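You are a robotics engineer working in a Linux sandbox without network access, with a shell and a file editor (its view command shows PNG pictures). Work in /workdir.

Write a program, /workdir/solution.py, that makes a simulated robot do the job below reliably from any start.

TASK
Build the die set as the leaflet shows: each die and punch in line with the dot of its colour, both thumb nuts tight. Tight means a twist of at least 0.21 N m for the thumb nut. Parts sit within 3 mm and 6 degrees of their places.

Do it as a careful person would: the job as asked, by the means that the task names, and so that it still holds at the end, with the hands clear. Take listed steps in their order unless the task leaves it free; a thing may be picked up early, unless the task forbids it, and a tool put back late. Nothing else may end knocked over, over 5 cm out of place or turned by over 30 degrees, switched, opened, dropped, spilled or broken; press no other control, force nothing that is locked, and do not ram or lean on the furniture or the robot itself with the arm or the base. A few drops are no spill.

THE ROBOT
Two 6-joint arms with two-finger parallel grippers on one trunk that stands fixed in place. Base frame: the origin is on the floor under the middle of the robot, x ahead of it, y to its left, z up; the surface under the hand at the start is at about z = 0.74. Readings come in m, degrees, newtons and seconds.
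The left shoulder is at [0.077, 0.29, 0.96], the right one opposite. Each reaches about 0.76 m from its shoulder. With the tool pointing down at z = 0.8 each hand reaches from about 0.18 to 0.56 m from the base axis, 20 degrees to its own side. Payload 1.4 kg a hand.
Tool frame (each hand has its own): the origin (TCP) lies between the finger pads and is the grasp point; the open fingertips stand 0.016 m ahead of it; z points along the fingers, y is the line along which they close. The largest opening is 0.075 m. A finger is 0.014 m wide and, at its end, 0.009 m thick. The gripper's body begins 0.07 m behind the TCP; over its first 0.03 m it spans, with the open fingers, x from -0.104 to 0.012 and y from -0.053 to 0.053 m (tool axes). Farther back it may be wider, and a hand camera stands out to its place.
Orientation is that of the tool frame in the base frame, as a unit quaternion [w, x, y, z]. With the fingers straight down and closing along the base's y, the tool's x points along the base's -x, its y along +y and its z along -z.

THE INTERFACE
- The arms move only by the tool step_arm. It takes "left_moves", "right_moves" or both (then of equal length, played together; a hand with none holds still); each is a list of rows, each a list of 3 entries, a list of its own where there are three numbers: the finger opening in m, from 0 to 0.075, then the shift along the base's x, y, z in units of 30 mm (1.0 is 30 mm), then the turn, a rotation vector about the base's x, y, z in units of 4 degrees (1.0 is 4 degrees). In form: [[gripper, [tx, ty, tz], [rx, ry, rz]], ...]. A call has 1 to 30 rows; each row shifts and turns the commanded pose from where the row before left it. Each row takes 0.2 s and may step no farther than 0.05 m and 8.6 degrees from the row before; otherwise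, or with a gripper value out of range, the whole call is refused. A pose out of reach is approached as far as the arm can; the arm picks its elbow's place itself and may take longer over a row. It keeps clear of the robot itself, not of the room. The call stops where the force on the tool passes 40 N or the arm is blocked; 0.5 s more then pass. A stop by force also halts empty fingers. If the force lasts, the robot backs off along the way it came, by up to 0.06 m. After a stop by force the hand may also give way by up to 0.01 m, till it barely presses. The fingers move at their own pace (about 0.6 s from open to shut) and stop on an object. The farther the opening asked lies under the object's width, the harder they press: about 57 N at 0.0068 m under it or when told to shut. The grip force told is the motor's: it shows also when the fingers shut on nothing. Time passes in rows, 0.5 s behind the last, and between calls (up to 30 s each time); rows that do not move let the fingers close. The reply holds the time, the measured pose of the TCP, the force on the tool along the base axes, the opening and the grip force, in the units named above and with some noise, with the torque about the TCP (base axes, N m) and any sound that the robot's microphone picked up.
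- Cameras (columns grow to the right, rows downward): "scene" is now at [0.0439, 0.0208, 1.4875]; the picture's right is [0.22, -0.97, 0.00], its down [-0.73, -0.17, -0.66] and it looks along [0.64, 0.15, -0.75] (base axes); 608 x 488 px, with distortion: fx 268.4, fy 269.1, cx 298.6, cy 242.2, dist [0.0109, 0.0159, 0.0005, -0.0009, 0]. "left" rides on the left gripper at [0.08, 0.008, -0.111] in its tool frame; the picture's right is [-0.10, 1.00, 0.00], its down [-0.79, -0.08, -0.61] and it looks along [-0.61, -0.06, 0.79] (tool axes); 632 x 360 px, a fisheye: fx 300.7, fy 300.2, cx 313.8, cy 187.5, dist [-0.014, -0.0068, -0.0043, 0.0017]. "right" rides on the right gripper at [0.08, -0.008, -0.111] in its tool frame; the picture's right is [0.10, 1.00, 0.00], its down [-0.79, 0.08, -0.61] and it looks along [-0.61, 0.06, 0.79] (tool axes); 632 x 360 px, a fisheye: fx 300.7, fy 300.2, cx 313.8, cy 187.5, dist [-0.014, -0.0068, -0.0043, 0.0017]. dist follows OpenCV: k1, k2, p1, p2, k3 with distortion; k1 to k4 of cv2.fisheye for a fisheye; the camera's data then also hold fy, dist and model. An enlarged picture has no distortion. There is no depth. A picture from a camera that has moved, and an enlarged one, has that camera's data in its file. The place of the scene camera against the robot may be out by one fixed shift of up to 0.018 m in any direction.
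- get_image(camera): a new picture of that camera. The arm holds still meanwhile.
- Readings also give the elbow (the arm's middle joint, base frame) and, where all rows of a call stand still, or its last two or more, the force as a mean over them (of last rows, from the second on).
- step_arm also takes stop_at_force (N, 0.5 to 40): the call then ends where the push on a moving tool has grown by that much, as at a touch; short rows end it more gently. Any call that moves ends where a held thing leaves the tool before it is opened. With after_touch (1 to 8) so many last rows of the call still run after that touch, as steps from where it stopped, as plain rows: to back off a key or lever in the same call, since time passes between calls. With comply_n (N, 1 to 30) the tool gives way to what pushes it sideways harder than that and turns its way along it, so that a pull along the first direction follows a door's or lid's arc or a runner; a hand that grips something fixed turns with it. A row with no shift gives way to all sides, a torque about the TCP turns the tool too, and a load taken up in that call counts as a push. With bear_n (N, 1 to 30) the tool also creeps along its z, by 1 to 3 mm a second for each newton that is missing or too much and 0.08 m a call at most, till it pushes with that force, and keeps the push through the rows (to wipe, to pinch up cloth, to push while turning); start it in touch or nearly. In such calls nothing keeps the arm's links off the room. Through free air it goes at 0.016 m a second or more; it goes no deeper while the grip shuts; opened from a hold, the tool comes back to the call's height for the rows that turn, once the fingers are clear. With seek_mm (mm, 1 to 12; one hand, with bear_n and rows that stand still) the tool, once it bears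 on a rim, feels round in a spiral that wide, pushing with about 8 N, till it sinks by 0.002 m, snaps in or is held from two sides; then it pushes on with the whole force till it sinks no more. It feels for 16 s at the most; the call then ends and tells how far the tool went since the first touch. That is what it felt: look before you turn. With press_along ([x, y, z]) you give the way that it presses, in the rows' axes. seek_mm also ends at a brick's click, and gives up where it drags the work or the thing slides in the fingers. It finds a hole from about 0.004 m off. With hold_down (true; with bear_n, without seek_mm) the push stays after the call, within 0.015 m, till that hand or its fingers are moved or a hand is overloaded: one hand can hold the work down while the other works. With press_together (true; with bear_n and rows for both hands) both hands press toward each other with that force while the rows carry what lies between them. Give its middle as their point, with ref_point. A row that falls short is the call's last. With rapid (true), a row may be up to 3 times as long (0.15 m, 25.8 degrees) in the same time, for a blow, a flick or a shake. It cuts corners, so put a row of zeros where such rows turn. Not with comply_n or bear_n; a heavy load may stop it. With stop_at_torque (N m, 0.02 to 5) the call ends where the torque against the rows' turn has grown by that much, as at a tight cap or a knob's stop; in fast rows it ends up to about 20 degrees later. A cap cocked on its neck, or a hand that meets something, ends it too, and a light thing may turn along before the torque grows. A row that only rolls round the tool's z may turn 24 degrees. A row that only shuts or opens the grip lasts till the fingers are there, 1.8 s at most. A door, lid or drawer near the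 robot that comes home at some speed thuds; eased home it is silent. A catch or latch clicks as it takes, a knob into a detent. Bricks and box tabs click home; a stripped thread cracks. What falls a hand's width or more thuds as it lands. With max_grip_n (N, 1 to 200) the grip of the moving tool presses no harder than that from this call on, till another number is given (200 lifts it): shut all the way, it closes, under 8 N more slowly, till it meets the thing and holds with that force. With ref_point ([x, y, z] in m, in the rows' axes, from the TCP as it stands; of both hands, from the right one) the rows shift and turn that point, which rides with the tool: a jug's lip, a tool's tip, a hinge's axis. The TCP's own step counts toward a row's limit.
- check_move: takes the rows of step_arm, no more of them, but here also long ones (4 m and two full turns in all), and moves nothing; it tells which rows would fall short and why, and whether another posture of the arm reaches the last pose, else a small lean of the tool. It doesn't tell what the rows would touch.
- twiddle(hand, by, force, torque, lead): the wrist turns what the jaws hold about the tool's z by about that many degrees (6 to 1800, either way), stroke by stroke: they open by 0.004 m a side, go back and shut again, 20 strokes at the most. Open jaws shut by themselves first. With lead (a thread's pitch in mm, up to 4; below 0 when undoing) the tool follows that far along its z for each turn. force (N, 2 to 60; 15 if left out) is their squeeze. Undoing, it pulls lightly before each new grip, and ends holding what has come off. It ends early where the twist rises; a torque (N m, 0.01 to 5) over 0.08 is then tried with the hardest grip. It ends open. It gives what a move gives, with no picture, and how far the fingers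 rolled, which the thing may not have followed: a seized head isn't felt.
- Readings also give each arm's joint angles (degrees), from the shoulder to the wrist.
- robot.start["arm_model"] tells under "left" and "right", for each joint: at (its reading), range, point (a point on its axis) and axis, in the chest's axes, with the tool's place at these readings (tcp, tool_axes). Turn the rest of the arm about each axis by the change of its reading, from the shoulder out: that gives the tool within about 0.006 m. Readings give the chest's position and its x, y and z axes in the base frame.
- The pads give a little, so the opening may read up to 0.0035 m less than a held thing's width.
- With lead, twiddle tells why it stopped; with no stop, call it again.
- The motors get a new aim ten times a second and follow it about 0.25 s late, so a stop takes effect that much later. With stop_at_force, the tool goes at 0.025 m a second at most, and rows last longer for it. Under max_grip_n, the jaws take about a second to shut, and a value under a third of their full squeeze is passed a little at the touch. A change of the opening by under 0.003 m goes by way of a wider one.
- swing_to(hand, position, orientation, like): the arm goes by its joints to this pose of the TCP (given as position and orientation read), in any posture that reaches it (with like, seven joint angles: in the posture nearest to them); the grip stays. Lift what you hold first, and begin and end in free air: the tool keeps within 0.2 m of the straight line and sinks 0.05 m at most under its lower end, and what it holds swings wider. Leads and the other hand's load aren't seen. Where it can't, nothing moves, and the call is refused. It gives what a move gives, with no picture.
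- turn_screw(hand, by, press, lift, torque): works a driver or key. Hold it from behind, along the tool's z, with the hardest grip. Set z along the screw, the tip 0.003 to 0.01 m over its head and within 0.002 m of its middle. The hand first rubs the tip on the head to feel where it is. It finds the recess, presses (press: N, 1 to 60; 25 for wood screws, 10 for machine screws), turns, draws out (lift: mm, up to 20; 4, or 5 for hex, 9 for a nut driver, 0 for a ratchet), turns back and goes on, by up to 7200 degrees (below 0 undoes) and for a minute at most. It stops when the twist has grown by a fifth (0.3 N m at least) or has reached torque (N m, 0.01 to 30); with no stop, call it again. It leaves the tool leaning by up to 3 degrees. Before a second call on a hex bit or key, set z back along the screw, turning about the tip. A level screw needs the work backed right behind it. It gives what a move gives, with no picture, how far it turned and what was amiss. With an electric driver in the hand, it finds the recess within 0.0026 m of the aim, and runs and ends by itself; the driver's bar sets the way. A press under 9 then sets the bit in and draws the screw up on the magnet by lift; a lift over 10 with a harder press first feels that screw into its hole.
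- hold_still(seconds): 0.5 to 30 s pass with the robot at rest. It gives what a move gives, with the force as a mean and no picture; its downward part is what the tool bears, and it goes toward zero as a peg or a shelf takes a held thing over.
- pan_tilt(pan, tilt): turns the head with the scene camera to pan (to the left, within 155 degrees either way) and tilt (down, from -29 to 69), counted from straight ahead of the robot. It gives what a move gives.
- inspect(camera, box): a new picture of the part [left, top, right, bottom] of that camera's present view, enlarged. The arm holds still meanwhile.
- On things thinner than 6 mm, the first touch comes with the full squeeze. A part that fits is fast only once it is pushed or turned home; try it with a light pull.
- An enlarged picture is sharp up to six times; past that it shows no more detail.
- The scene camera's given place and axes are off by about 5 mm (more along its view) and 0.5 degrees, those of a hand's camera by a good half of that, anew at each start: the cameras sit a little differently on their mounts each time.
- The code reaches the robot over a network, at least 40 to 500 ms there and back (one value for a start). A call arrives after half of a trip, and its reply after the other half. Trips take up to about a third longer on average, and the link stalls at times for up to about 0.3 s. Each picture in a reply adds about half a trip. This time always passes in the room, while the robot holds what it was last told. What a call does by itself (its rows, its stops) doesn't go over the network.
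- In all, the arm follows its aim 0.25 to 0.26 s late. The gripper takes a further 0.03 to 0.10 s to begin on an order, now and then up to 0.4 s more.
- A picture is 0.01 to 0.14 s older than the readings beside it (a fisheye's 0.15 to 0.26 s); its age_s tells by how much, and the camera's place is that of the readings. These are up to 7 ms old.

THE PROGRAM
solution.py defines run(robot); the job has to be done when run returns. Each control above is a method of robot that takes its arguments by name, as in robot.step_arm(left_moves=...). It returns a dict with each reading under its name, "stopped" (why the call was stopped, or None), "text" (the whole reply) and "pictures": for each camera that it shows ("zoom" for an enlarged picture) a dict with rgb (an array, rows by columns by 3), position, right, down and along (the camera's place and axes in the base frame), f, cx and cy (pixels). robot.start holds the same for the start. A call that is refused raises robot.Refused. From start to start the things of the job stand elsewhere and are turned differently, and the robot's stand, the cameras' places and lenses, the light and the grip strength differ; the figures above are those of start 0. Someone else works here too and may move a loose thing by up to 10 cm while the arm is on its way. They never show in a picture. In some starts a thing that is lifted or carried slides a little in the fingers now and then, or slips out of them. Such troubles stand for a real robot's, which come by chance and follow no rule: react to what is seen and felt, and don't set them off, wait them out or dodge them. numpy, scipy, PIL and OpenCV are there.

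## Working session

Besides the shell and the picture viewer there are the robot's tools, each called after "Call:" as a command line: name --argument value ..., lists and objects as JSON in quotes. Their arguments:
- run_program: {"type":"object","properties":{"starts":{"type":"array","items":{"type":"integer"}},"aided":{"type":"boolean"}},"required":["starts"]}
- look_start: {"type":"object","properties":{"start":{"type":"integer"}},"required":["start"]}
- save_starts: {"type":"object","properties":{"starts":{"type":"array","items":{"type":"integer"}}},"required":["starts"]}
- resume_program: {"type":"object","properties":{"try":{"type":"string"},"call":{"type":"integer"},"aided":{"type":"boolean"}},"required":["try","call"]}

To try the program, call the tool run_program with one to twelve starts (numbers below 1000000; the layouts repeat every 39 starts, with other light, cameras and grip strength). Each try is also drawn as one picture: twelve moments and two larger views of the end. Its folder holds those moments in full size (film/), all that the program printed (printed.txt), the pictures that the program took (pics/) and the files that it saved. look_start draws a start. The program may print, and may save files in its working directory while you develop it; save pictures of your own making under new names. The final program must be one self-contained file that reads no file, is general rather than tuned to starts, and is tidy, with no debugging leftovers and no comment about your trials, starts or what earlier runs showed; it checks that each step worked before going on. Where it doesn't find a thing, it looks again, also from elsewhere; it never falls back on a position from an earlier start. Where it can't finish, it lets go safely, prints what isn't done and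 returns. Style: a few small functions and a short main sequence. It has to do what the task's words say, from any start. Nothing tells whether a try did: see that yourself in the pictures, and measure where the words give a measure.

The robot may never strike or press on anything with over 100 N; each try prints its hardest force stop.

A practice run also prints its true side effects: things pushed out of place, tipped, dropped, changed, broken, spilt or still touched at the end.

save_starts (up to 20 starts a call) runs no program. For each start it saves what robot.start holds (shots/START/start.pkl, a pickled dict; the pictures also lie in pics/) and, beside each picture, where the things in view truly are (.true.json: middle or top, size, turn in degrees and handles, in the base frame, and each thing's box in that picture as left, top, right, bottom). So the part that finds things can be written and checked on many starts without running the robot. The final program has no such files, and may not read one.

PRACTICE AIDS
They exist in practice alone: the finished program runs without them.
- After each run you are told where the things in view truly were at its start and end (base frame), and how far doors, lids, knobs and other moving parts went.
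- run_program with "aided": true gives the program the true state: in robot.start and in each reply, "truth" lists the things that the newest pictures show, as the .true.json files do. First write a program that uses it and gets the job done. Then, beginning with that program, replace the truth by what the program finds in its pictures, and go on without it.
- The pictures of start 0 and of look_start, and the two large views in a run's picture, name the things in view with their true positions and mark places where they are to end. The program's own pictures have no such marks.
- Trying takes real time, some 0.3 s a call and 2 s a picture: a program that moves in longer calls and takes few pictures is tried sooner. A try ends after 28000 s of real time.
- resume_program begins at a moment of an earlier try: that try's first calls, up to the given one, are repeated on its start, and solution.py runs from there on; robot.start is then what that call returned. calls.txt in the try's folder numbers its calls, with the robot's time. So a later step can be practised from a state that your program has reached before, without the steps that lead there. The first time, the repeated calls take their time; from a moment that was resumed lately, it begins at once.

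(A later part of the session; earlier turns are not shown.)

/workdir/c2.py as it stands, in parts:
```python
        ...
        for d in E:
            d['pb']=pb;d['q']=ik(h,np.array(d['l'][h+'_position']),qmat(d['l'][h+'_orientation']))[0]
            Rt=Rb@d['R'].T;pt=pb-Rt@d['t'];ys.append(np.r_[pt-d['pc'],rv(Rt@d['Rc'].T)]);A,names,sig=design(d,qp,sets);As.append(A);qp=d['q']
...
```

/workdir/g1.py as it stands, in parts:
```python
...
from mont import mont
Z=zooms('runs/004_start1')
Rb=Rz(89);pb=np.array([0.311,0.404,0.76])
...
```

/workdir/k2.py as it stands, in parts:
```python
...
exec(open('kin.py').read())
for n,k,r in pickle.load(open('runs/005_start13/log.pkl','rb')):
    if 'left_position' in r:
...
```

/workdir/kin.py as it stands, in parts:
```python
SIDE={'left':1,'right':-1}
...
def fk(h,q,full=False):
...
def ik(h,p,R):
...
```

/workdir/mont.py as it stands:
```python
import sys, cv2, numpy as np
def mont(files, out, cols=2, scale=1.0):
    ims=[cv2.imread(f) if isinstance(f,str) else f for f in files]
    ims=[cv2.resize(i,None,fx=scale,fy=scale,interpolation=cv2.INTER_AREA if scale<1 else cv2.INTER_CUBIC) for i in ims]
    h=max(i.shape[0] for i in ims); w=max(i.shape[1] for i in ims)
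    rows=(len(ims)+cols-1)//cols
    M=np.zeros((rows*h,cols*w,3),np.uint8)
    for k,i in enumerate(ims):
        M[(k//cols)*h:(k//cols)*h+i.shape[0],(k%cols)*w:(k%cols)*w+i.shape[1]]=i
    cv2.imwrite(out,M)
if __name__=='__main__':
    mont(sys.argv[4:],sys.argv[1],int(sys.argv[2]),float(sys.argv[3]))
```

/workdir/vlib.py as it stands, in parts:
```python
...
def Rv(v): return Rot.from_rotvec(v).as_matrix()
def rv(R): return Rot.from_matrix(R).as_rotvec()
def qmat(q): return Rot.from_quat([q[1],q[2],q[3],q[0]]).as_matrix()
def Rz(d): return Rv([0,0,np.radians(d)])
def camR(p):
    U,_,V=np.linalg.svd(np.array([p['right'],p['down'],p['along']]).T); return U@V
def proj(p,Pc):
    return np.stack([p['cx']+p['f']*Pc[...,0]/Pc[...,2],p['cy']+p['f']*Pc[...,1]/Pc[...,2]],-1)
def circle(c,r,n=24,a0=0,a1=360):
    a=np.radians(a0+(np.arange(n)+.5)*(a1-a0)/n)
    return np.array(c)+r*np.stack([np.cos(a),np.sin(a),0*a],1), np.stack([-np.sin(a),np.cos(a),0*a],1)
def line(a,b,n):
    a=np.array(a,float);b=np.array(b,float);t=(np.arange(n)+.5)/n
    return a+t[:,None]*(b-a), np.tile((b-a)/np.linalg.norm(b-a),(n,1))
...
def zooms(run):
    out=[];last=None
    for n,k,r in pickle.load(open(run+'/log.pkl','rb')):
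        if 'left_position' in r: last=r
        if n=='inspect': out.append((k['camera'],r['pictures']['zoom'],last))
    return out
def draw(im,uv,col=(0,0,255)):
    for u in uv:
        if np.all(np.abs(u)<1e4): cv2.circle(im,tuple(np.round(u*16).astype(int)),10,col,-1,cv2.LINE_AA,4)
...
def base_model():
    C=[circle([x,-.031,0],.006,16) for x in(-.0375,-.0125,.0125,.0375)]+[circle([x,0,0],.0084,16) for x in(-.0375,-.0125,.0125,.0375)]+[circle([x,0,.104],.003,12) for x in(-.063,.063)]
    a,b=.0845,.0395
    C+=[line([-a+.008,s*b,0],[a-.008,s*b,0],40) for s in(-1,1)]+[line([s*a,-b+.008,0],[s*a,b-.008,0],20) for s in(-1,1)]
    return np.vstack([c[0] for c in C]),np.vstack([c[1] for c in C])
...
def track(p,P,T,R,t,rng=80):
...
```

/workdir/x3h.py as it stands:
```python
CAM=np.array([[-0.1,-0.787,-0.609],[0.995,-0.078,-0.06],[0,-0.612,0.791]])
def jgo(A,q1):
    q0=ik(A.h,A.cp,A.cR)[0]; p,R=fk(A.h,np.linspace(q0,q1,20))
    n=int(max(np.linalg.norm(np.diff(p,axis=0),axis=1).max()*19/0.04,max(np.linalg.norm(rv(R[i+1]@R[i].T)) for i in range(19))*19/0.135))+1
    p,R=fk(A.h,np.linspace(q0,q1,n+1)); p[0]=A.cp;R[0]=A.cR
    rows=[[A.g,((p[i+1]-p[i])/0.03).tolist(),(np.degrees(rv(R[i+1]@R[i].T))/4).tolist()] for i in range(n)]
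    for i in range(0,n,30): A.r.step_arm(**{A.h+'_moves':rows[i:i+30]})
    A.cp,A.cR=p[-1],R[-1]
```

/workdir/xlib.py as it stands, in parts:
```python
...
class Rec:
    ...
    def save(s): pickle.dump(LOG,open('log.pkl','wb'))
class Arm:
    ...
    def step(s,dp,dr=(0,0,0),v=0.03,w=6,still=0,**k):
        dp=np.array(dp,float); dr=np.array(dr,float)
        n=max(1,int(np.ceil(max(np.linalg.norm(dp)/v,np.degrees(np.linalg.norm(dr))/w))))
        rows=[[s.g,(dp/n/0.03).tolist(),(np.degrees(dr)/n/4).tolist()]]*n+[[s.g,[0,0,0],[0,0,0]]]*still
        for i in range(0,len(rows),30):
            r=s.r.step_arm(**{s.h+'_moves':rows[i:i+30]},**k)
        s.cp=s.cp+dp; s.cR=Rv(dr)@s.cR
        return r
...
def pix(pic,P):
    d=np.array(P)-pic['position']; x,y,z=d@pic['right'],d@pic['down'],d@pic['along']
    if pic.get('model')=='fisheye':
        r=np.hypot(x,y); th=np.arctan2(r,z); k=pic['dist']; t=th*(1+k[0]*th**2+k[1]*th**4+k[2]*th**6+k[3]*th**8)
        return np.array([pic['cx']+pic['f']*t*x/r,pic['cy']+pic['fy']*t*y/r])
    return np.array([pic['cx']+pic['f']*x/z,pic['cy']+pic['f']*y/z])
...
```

```bash
cd /workdir; d=$(ls -d runs/* | tail -1); cat $d/printed.txt; ls $d/pics/*.png; python3 mont.py tmp/a.png 3 1 $d/pics/00?_scene.png $(ls $d/pics/*zoom.png | head -4) ;python3 mont.py tmp/b.png 3 1 $(ls $d/pics/*zoom.png | tail -6)
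```

```text
runs/007_start1/pics/000_left.png
runs/007_start1/pics/000_right.png
runs/007_start1/pics/000_scene.png
runs/007_start1/pics/004_scene.png
runs/007_start1/pics/005_zoom.png
runs/007_start1/pics/006_zoom.png
runs/007_start1/pics/007_zoom.png
runs/007_start1/pics/008_zoom.png
runs/007_start1/pics/011_right.png
runs/007_start1/pics/012_zoom.png
runs/007_start1/pics/013_zoom.png
runs/007_start1/pics/015_right.png
runs/007_start1/pics/016_zoom.png
runs/007_start1/pics/017_zoom.png
runs/007_start1/pics/018_zoom.png
runs/007_start1/pics/023_left.png
runs/007_start1/pics/024_zoom.png
```

View /workdir/tmp/a.png

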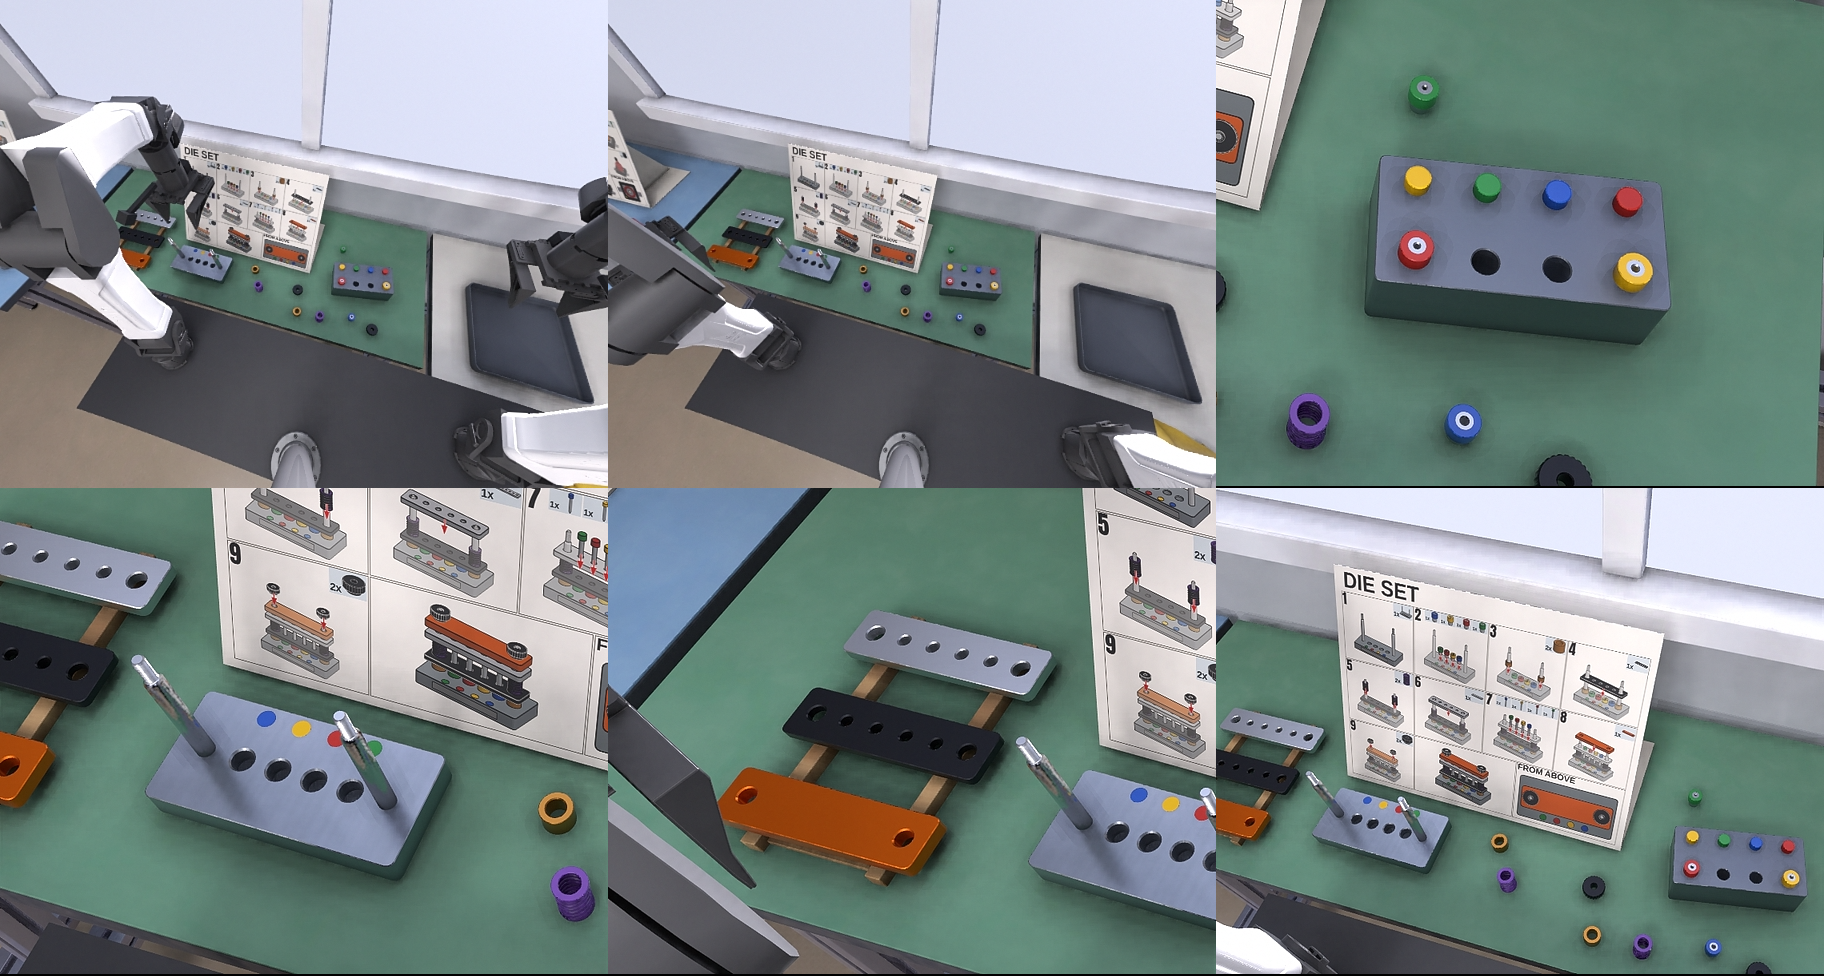

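View /workdir/tmp/b.png

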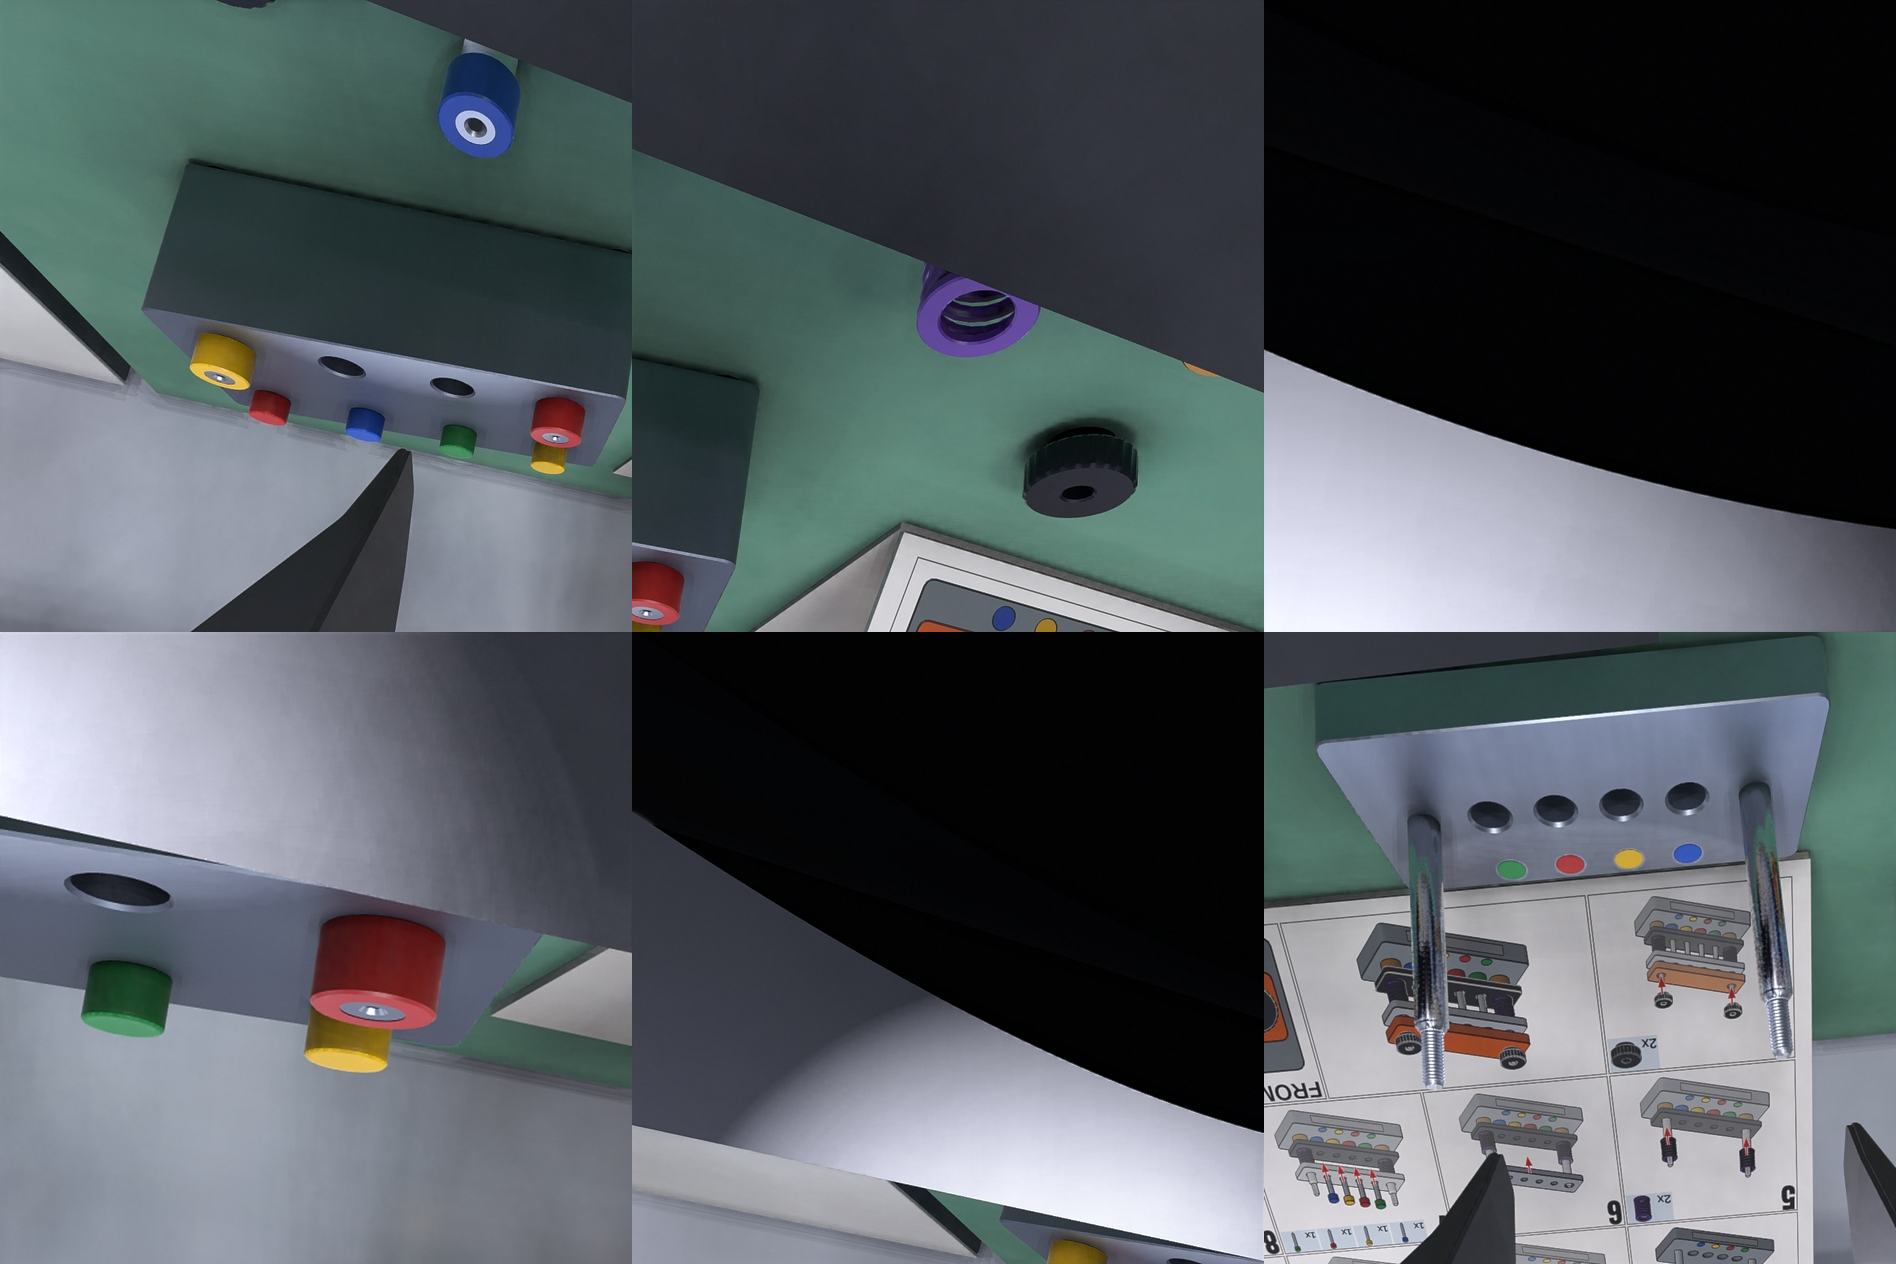

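```bash
cd /workdir; cat >> vlib.py <<'EOF'
def ray(p,uv):
    x=(np.array(uv,float)-[p['cx'],p['cy']])/p['f']
    if p.get('model')=='radial':
        x=cv2.undistortPoints(np.array([[uv]],float),np.array([[p['f'],0,p['cx']],[0,p['fy'],p['cy']],[0,0,1]]),np.array(p['dist'])).ravel()
    return camR(p)@np.r_[x,1]
def hit(p,uv,z):
    d=ray(p,uv);return p['position']+d*(z-p['position'][2])/d[2]
EOF
cat > g2.py <<'EOF'
from vlib import *
Z=zooms('runs/007_start1');log=pickle.load(open('runs/007_start1/log.pkl','rb'))
sc=[r for n,k,r in log if n=='get_image'][0]['pictures']['scene']
P,T=base_model();Rb=Rz(89);pb=np.array([0.311,0.404,0.764])
p=Z[1][1];Rc=camR(p);R,t,q,H=track(p,P,T,Rc.T@Rb,Rc.T@(pb-p['position']));print(q,Rc@t+p['position'],np.degrees(rv(Rc@R)))
sh=pb-(Rc@t+p['position'])
for c,p,l in Z[:4]:p['position']=p['position']+sh
sc['position']=sc['position']+sh
p=Z[3][1]
bl,br,bk=hit(p,(131,288),.74),hit(p,(405,362),.74),hit(p,(437,255),.74);print('leaflet',bl,br,bk,np.linalg.norm(bl-br),np.linalg.norm(bk-br))
for z in(0.96,0.98,1.0,1.02):a,b=hit(p,(119,78),z),hit(p,(447,145),z);print(z,a,b,np.linalg.norm(a-b))
p=Z[0][1]
for z in (0.796,0.798,0.8):print('holder',z,[hit(p,(u-1216,v),z)[:2] for u,v in[(1380,155),(1661,183),(1671,309),(1375,280)]])
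print([hit(p,(u-1216,v),.74)[:2] for u,v in[(1366,314),(1643,345)]],'holes',[hit(p,(u-1216,v),.798)[:2] for u,v in[(1486,262),(1557,270)]])
p=Z[2][1]
print('rack',[hit(p,(u-608,v-488),.752)[:2] for u,v in[(741,840),(756,846),(867,871),(885,877),(912,614),(1040,645)]])
print('table',[hit(sc,(u-608,v),.74)[:2] for u,v in[(1028,366),(1035,235),(742,169),(800,303)]])
for z in(0.85,0.87,0.893):print('stand',z,[hit(sc,(u-608,v),z)[:2] for u,v in[(686,408),(1152,412),(850,331),(905,457)]])
# hand view: pillar details
c,p,l=Z[-1];Rc=camR(p);R,t,q,H=track(p,P,T,Rc.T@Rb,Rc.T@(pb-p['position']));print(q)
im=cv2.resize(p['rgb'][:,:,::-1],None,fx=4,fy=4,interpolation=cv2.INTER_CUBIC)
for x in(-.063,.063):
    for z,r in((0,.006),(.04,.006),(.08,.006),(.085,.006),(.09,.004),(.095,.004),(.1,.004),(.104,.003)):
        draw(im,(proj(p,circle([x,0,z],r,40)[0]@R.T+t)+.5)*4-.5)
cv2.imwrite('tmp/a.png',np.hstack([im[1100:1900,480:880],im[1100:1900,1860:2260]]))
EOF
python3 g2.py
```

```text
0.6727941176470589 [0.3077 0.4101 0.7675] [-0.2581  0.116  89.3341]
leaflet [0.3822 0.5043 0.74  ] [0.3797 0.0814 0.74  ] [0.5693 0.0811 0.74  ] 0.42295354777381333 0.1896739611930812
0.96 [0.5746 0.5409 0.96  ] [0.5746 0.0884 0.96  ] 0.45252871096757147
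0.98 [0.5534 0.5204 0.98  ] [0.5535 0.0856 0.98  ] 0.43479958353717146
1.0 [0.5323 0.4998 1.    ] [0.5323 0.0828 1.    ] 0.41707045610677135
1.02 [0.5111 0.4793 1.02  ] [0.5112 0.08   1.02  ] 0.3993413286763714
holder 0.796 [array([0.4066, 0.0176]), array([ 0.4348, -0.1443]), array([ 0.3576, -0.1573]), array([0.3283, 0.0036])]
holder 0.798 [array([0.4055, 0.0176]), array([ 0.4336, -0.1438]), array([ 0.3567, -0.1568]), array([0.3275, 0.0036])]
holder 0.8 [array([0.4044, 0.0176]), array([ 0.4324, -0.1433]), array([ 0.3557, -0.1563]), array([0.3266, 0.0036])]
[array([0.33 , 0.003]), array([ 0.3571, -0.1581])] holes [array([ 0.3556, -0.0541]), array([ 0.3621, -0.0932])]
rack [array([0.2369, 0.6963]), array([0.2358, 0.6832]), array([0.2408, 0.5977]), array([0.2403, 0.5831]), array([0.4462, 0.6991]), array([0.4473, 0.5862])]
table [array([ 0.2089, -0.2518]), array([ 0.6236, -0.2576]), array([0.6202, 0.8638]), array([0.1936, 0.3808])]
stand 0.85 [array([-0.0787,  0.4329]), array([ 0.1714, -0.4396]), array([0.1421, 0.1835]), array([-0.0352, -0.0011])]
stand 0.87 [array([-0.075 ,  0.4195]), array([ 0.167 , -0.4249]), array([0.1386, 0.1782]), array([-0.033 , -0.0005])]
stand 0.893 [array([-0.0708,  0.4041]), array([ 0.1619, -0.408 ]), array([0.1346, 0.172 ]), array([-0.0304,  0.0001])]
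0.5551470588235294
```

View /workdir/tmp/a.png

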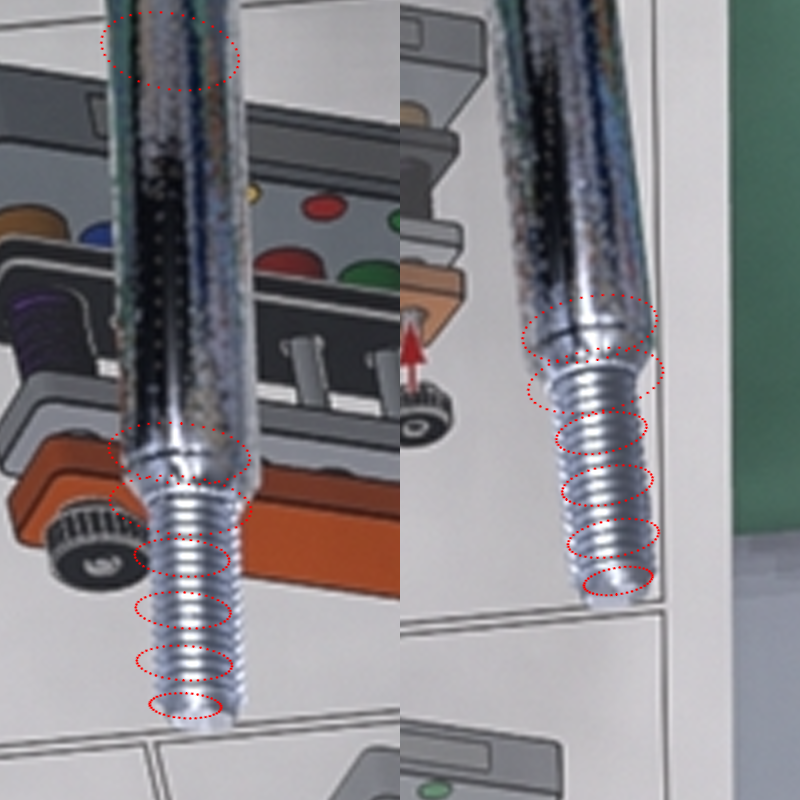

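```bash
cd /workdir; cat > g3.py <<'EOF'
from vlib import *
from mont import mont
def rect(p,l,h,O,U,V,ur,vr,s=4):
    pt=np.array(l[h+'_position']);Rt=qmat(l[h+'_orientation'])
    u,v=np.meshgrid(np.arange(ur[0]*s,ur[1]*s)/s/1000,np.arange(vr[0]*s,vr[1]*s)/s/1000)
    P=(np.array(O)+u[...,None]*U+v[...,None]*V)@Rt.T+pt
    uv=proj(p,(P-p['position'])@camR(p)).astype(np.float32)
    im=cv2.remap(p['rgb'][:,:,::-1].copy(),uv[...,0],uv[...,1],cv2.INTER_CUBIC);im=(255*(im/255.)**0.6).astype(np.uint8)
    for a in range(-200,200,20):
        if ur[0]<=a<ur[1]:cv2.line(im,((a-ur[0])*s,0),((a-ur[0])*s,9999),(0,200,255),1);cv2.putText(im,str(a),((a-ur[0])*s+2,12),0,.4,(0,0,255))
        if vr[0]<=a<vr[1]:cv2.line(im,(0,(a-vr[0])*s),(9999,(a-vr[0])*s),(0,200,255),1);cv2.putText(im,str(a),(2,(a-vr[0])*s-2),0,.4,(0,0,255))
    return im
Z=zooms('runs/005_start13');X,Y,Zz=np.eye(3)
a=rect(Z[2][1],Z[2][2],'left',[0,-0.015,0],X,Zz,(-130,40),(-150,40))
b=rect(Z[4][1],Z[4][2],'left',[-0.03,0,0],Y,Zz,(-70,70),(-150,40))
Z=zooms('runs/004_start1')
c=rect(Z[0][1],Z[0][2],'left',[0,-0.0375,0],X,Zz,(-110,40),(-150,40))
cv2.imwrite('tmp/a.png',np.hstack([a,b,c]))
EOF
python3 g3.py
```

```text
(no output)
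```

View /workdir/tmp/a.png

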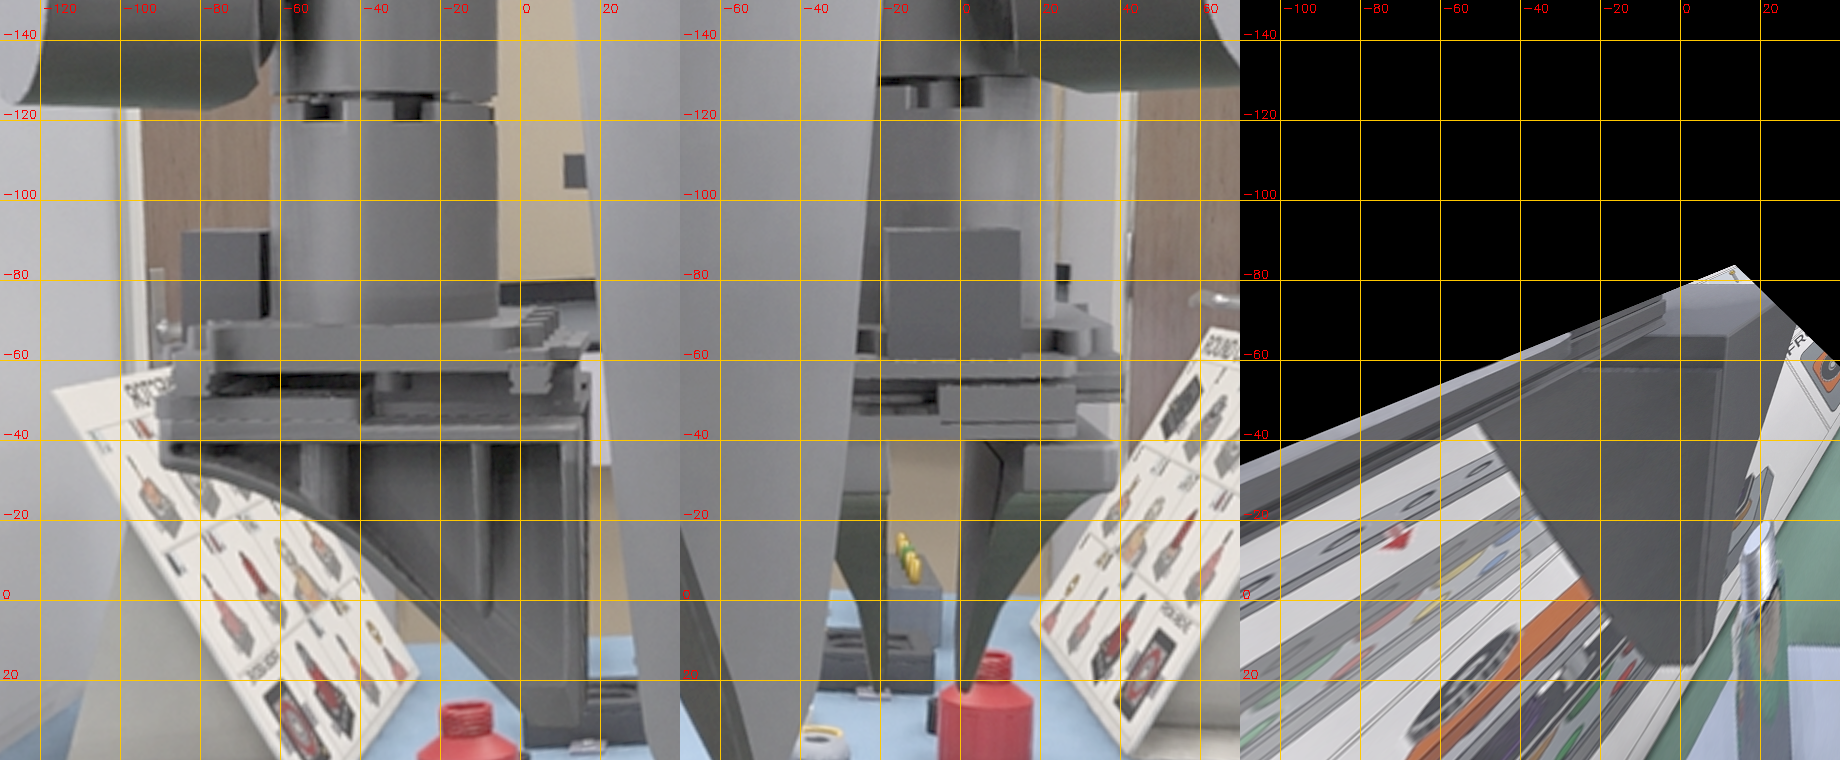

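```bash
cd /workdir; cat > l1.py <<'EOF'
from vlib import *
import glob
for run in sorted(glob.glob('runs/006_*')):
    log=pickle.load(open(run+'/log.pkl','rb'));s=log[0][2]
    for h in SIDE:
        cp,cR=np.array(s[h+'_position']),qmat(s[h+'_orientation']);qp=ik(h,cp,cR)[0];L=[];D=[];F=[]
        for n,k,r in log[1:]:
            if h+'_moves' in k:
                for g,t,w in k[h+'_moves']: cp=cp+np.array(t)*.03;cR=Rv(np.radians(np.array(w)*4))@cR
                qc=ik(h,cp,cR)[0];q=ik(h,np.array(r[h+'_position']),qmat(r[h+'_orientation']))[0]
                p,R,O,A=fk(h,q,True);F.append([np.cross(a,p-o)@r[h+'_force']+a@r[h+'_wrist_torque'] for a,o in zip(A,O)])
                L.append(np.degrees(qc-q));D.append(np.degrees(qc-qp));qp=qc
        L=np.array(L);D=np.array(D);F=np.array(F);o=[]
        for j in range(6):
            m=np.abs(D[:,j])>2;A=np.c_[np.ones(m.sum()),np.sign(D[m,j])];x=np.linalg.lstsq(A,L[m,j],rcond=None)[0]
            k=np.polyfit(L[:,j],F[:,j],1)
            o.append('%5.2f%+5.2fs(%.2f) k%.2f'%(x[0],x[1],(L[m,j]-A@x).std(),k[0]))
        print(run[9:],h[0],' | '.join(o))
EOF
python3 l1.py
```

```text
start0 l -0.04+0.35s(0.17) k-0.42 | -0.05+0.63s(0.25) k0.44 | -0.04+0.54s(0.24) k-2.29 | -0.07+0.55s(0.19) k0.00 | -0.00+0.56s(0.22) k0.07 | -0.04+0.48s(0.22) k-0.17
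start0 r  0.02+0.25s(0.16) k-0.09 |  0.15+0.87s(0.52) k0.60 | -0.36+0.88s(0.90) k-1.02 |  0.22+0.43s(0.51) k0.92 |  0.05+0.43s(0.18) k-0.07 | -0.02+0.42s(0.19) k-0.16
start15 l -0.05+0.33s(0.12) k-0.46 |  0.03+0.58s(0.10) k0.41 |  0.04+0.61s(0.12) k-2.05 | -0.04+0.53s(0.15) k0.21 | -0.07+0.48s(0.17) k0.02 |  0.01+0.36s(0.17) k-0.12
start15 r -0.03+0.34s(0.09) k-0.38 | -0.03+0.72s(0.23) k0.70 | -0.07+0.65s(0.26) k-2.41 |  0.02+0.53s(0.23) k1.15 | -0.04+0.45s(0.19) k-0.05 |  0.03+0.39s(0.12) k0.03
start9 l -0.03+0.22s(0.13) k-0.65 |  0.08+0.68s(0.45) k0.45 | -0.16+0.68s(0.40) k-2.05 | -0.05+0.46s(0.30) k0.36 | -0.03+0.46s(0.15) k-0.06 |  0.06+0.42s(0.25) k-0.14
start9 r -0.12+0.34s(0.30) k-0.26 |  0.15+0.70s(0.29) k0.66 | -0.08+0.73s(0.36) k-1.99 | -0.01+0.41s(0.37) k0.98 | -0.00+0.44s(0.15) k-0.11 | -0.04+0.41s(0.37) k-0.03
```

```bash
cd /workdir; df -h . | tail -1; free -g | head -2
cat > x5.py <<'EOF'
def run(robot):
    rob=Rec(robot); arms={h:Arm(rob,h) for h in SIDE}
    for h in SIDE:
        rob.inspect(camera=h,box=[180,100,450,260])
        jgo(arms[h],np.radians([-85,-10,110,80,90,0]))
    rob.pan_tilt(pan=12,tilt=55)
    sc=rob.get_image(camera='scene')['pictures']['scene']
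    T=robot.start['truth']; hold=[t for t in T if t['name']=='red die'][0]['centre']
    for dy in (-0.15,0.12,0.39,0.66):
        c=np.array([hold[0]+0.06,hold[1]+dy,0.76]); uv=np.array([pix(sc,c+[a,b,0]) for a in(-.23,.23) for b in(-.16,.16)])
        rob.inspect(camera='scene',box=np.clip(np.r_[uv.min(0),uv.max(0)],0,[607,487,607,487]).astype(int).tolist())
    rob.inspect(camera='left',box=[180,100,450,260])
    arms['left'].g=0.03; arms['left'].step([0,0,0],still=4)
    rob.inspect(camera='left',box=[180,100,450,260])
    rob.save()
EOF
cat xlib.py kin.py x3h.py x5.py > solution.py
```

```text
/dev/vda        252G  1.7G   80G   3% /
               total        used        free      shared  buff/cache   available
Mem:               3           0           3           0           0           3
```

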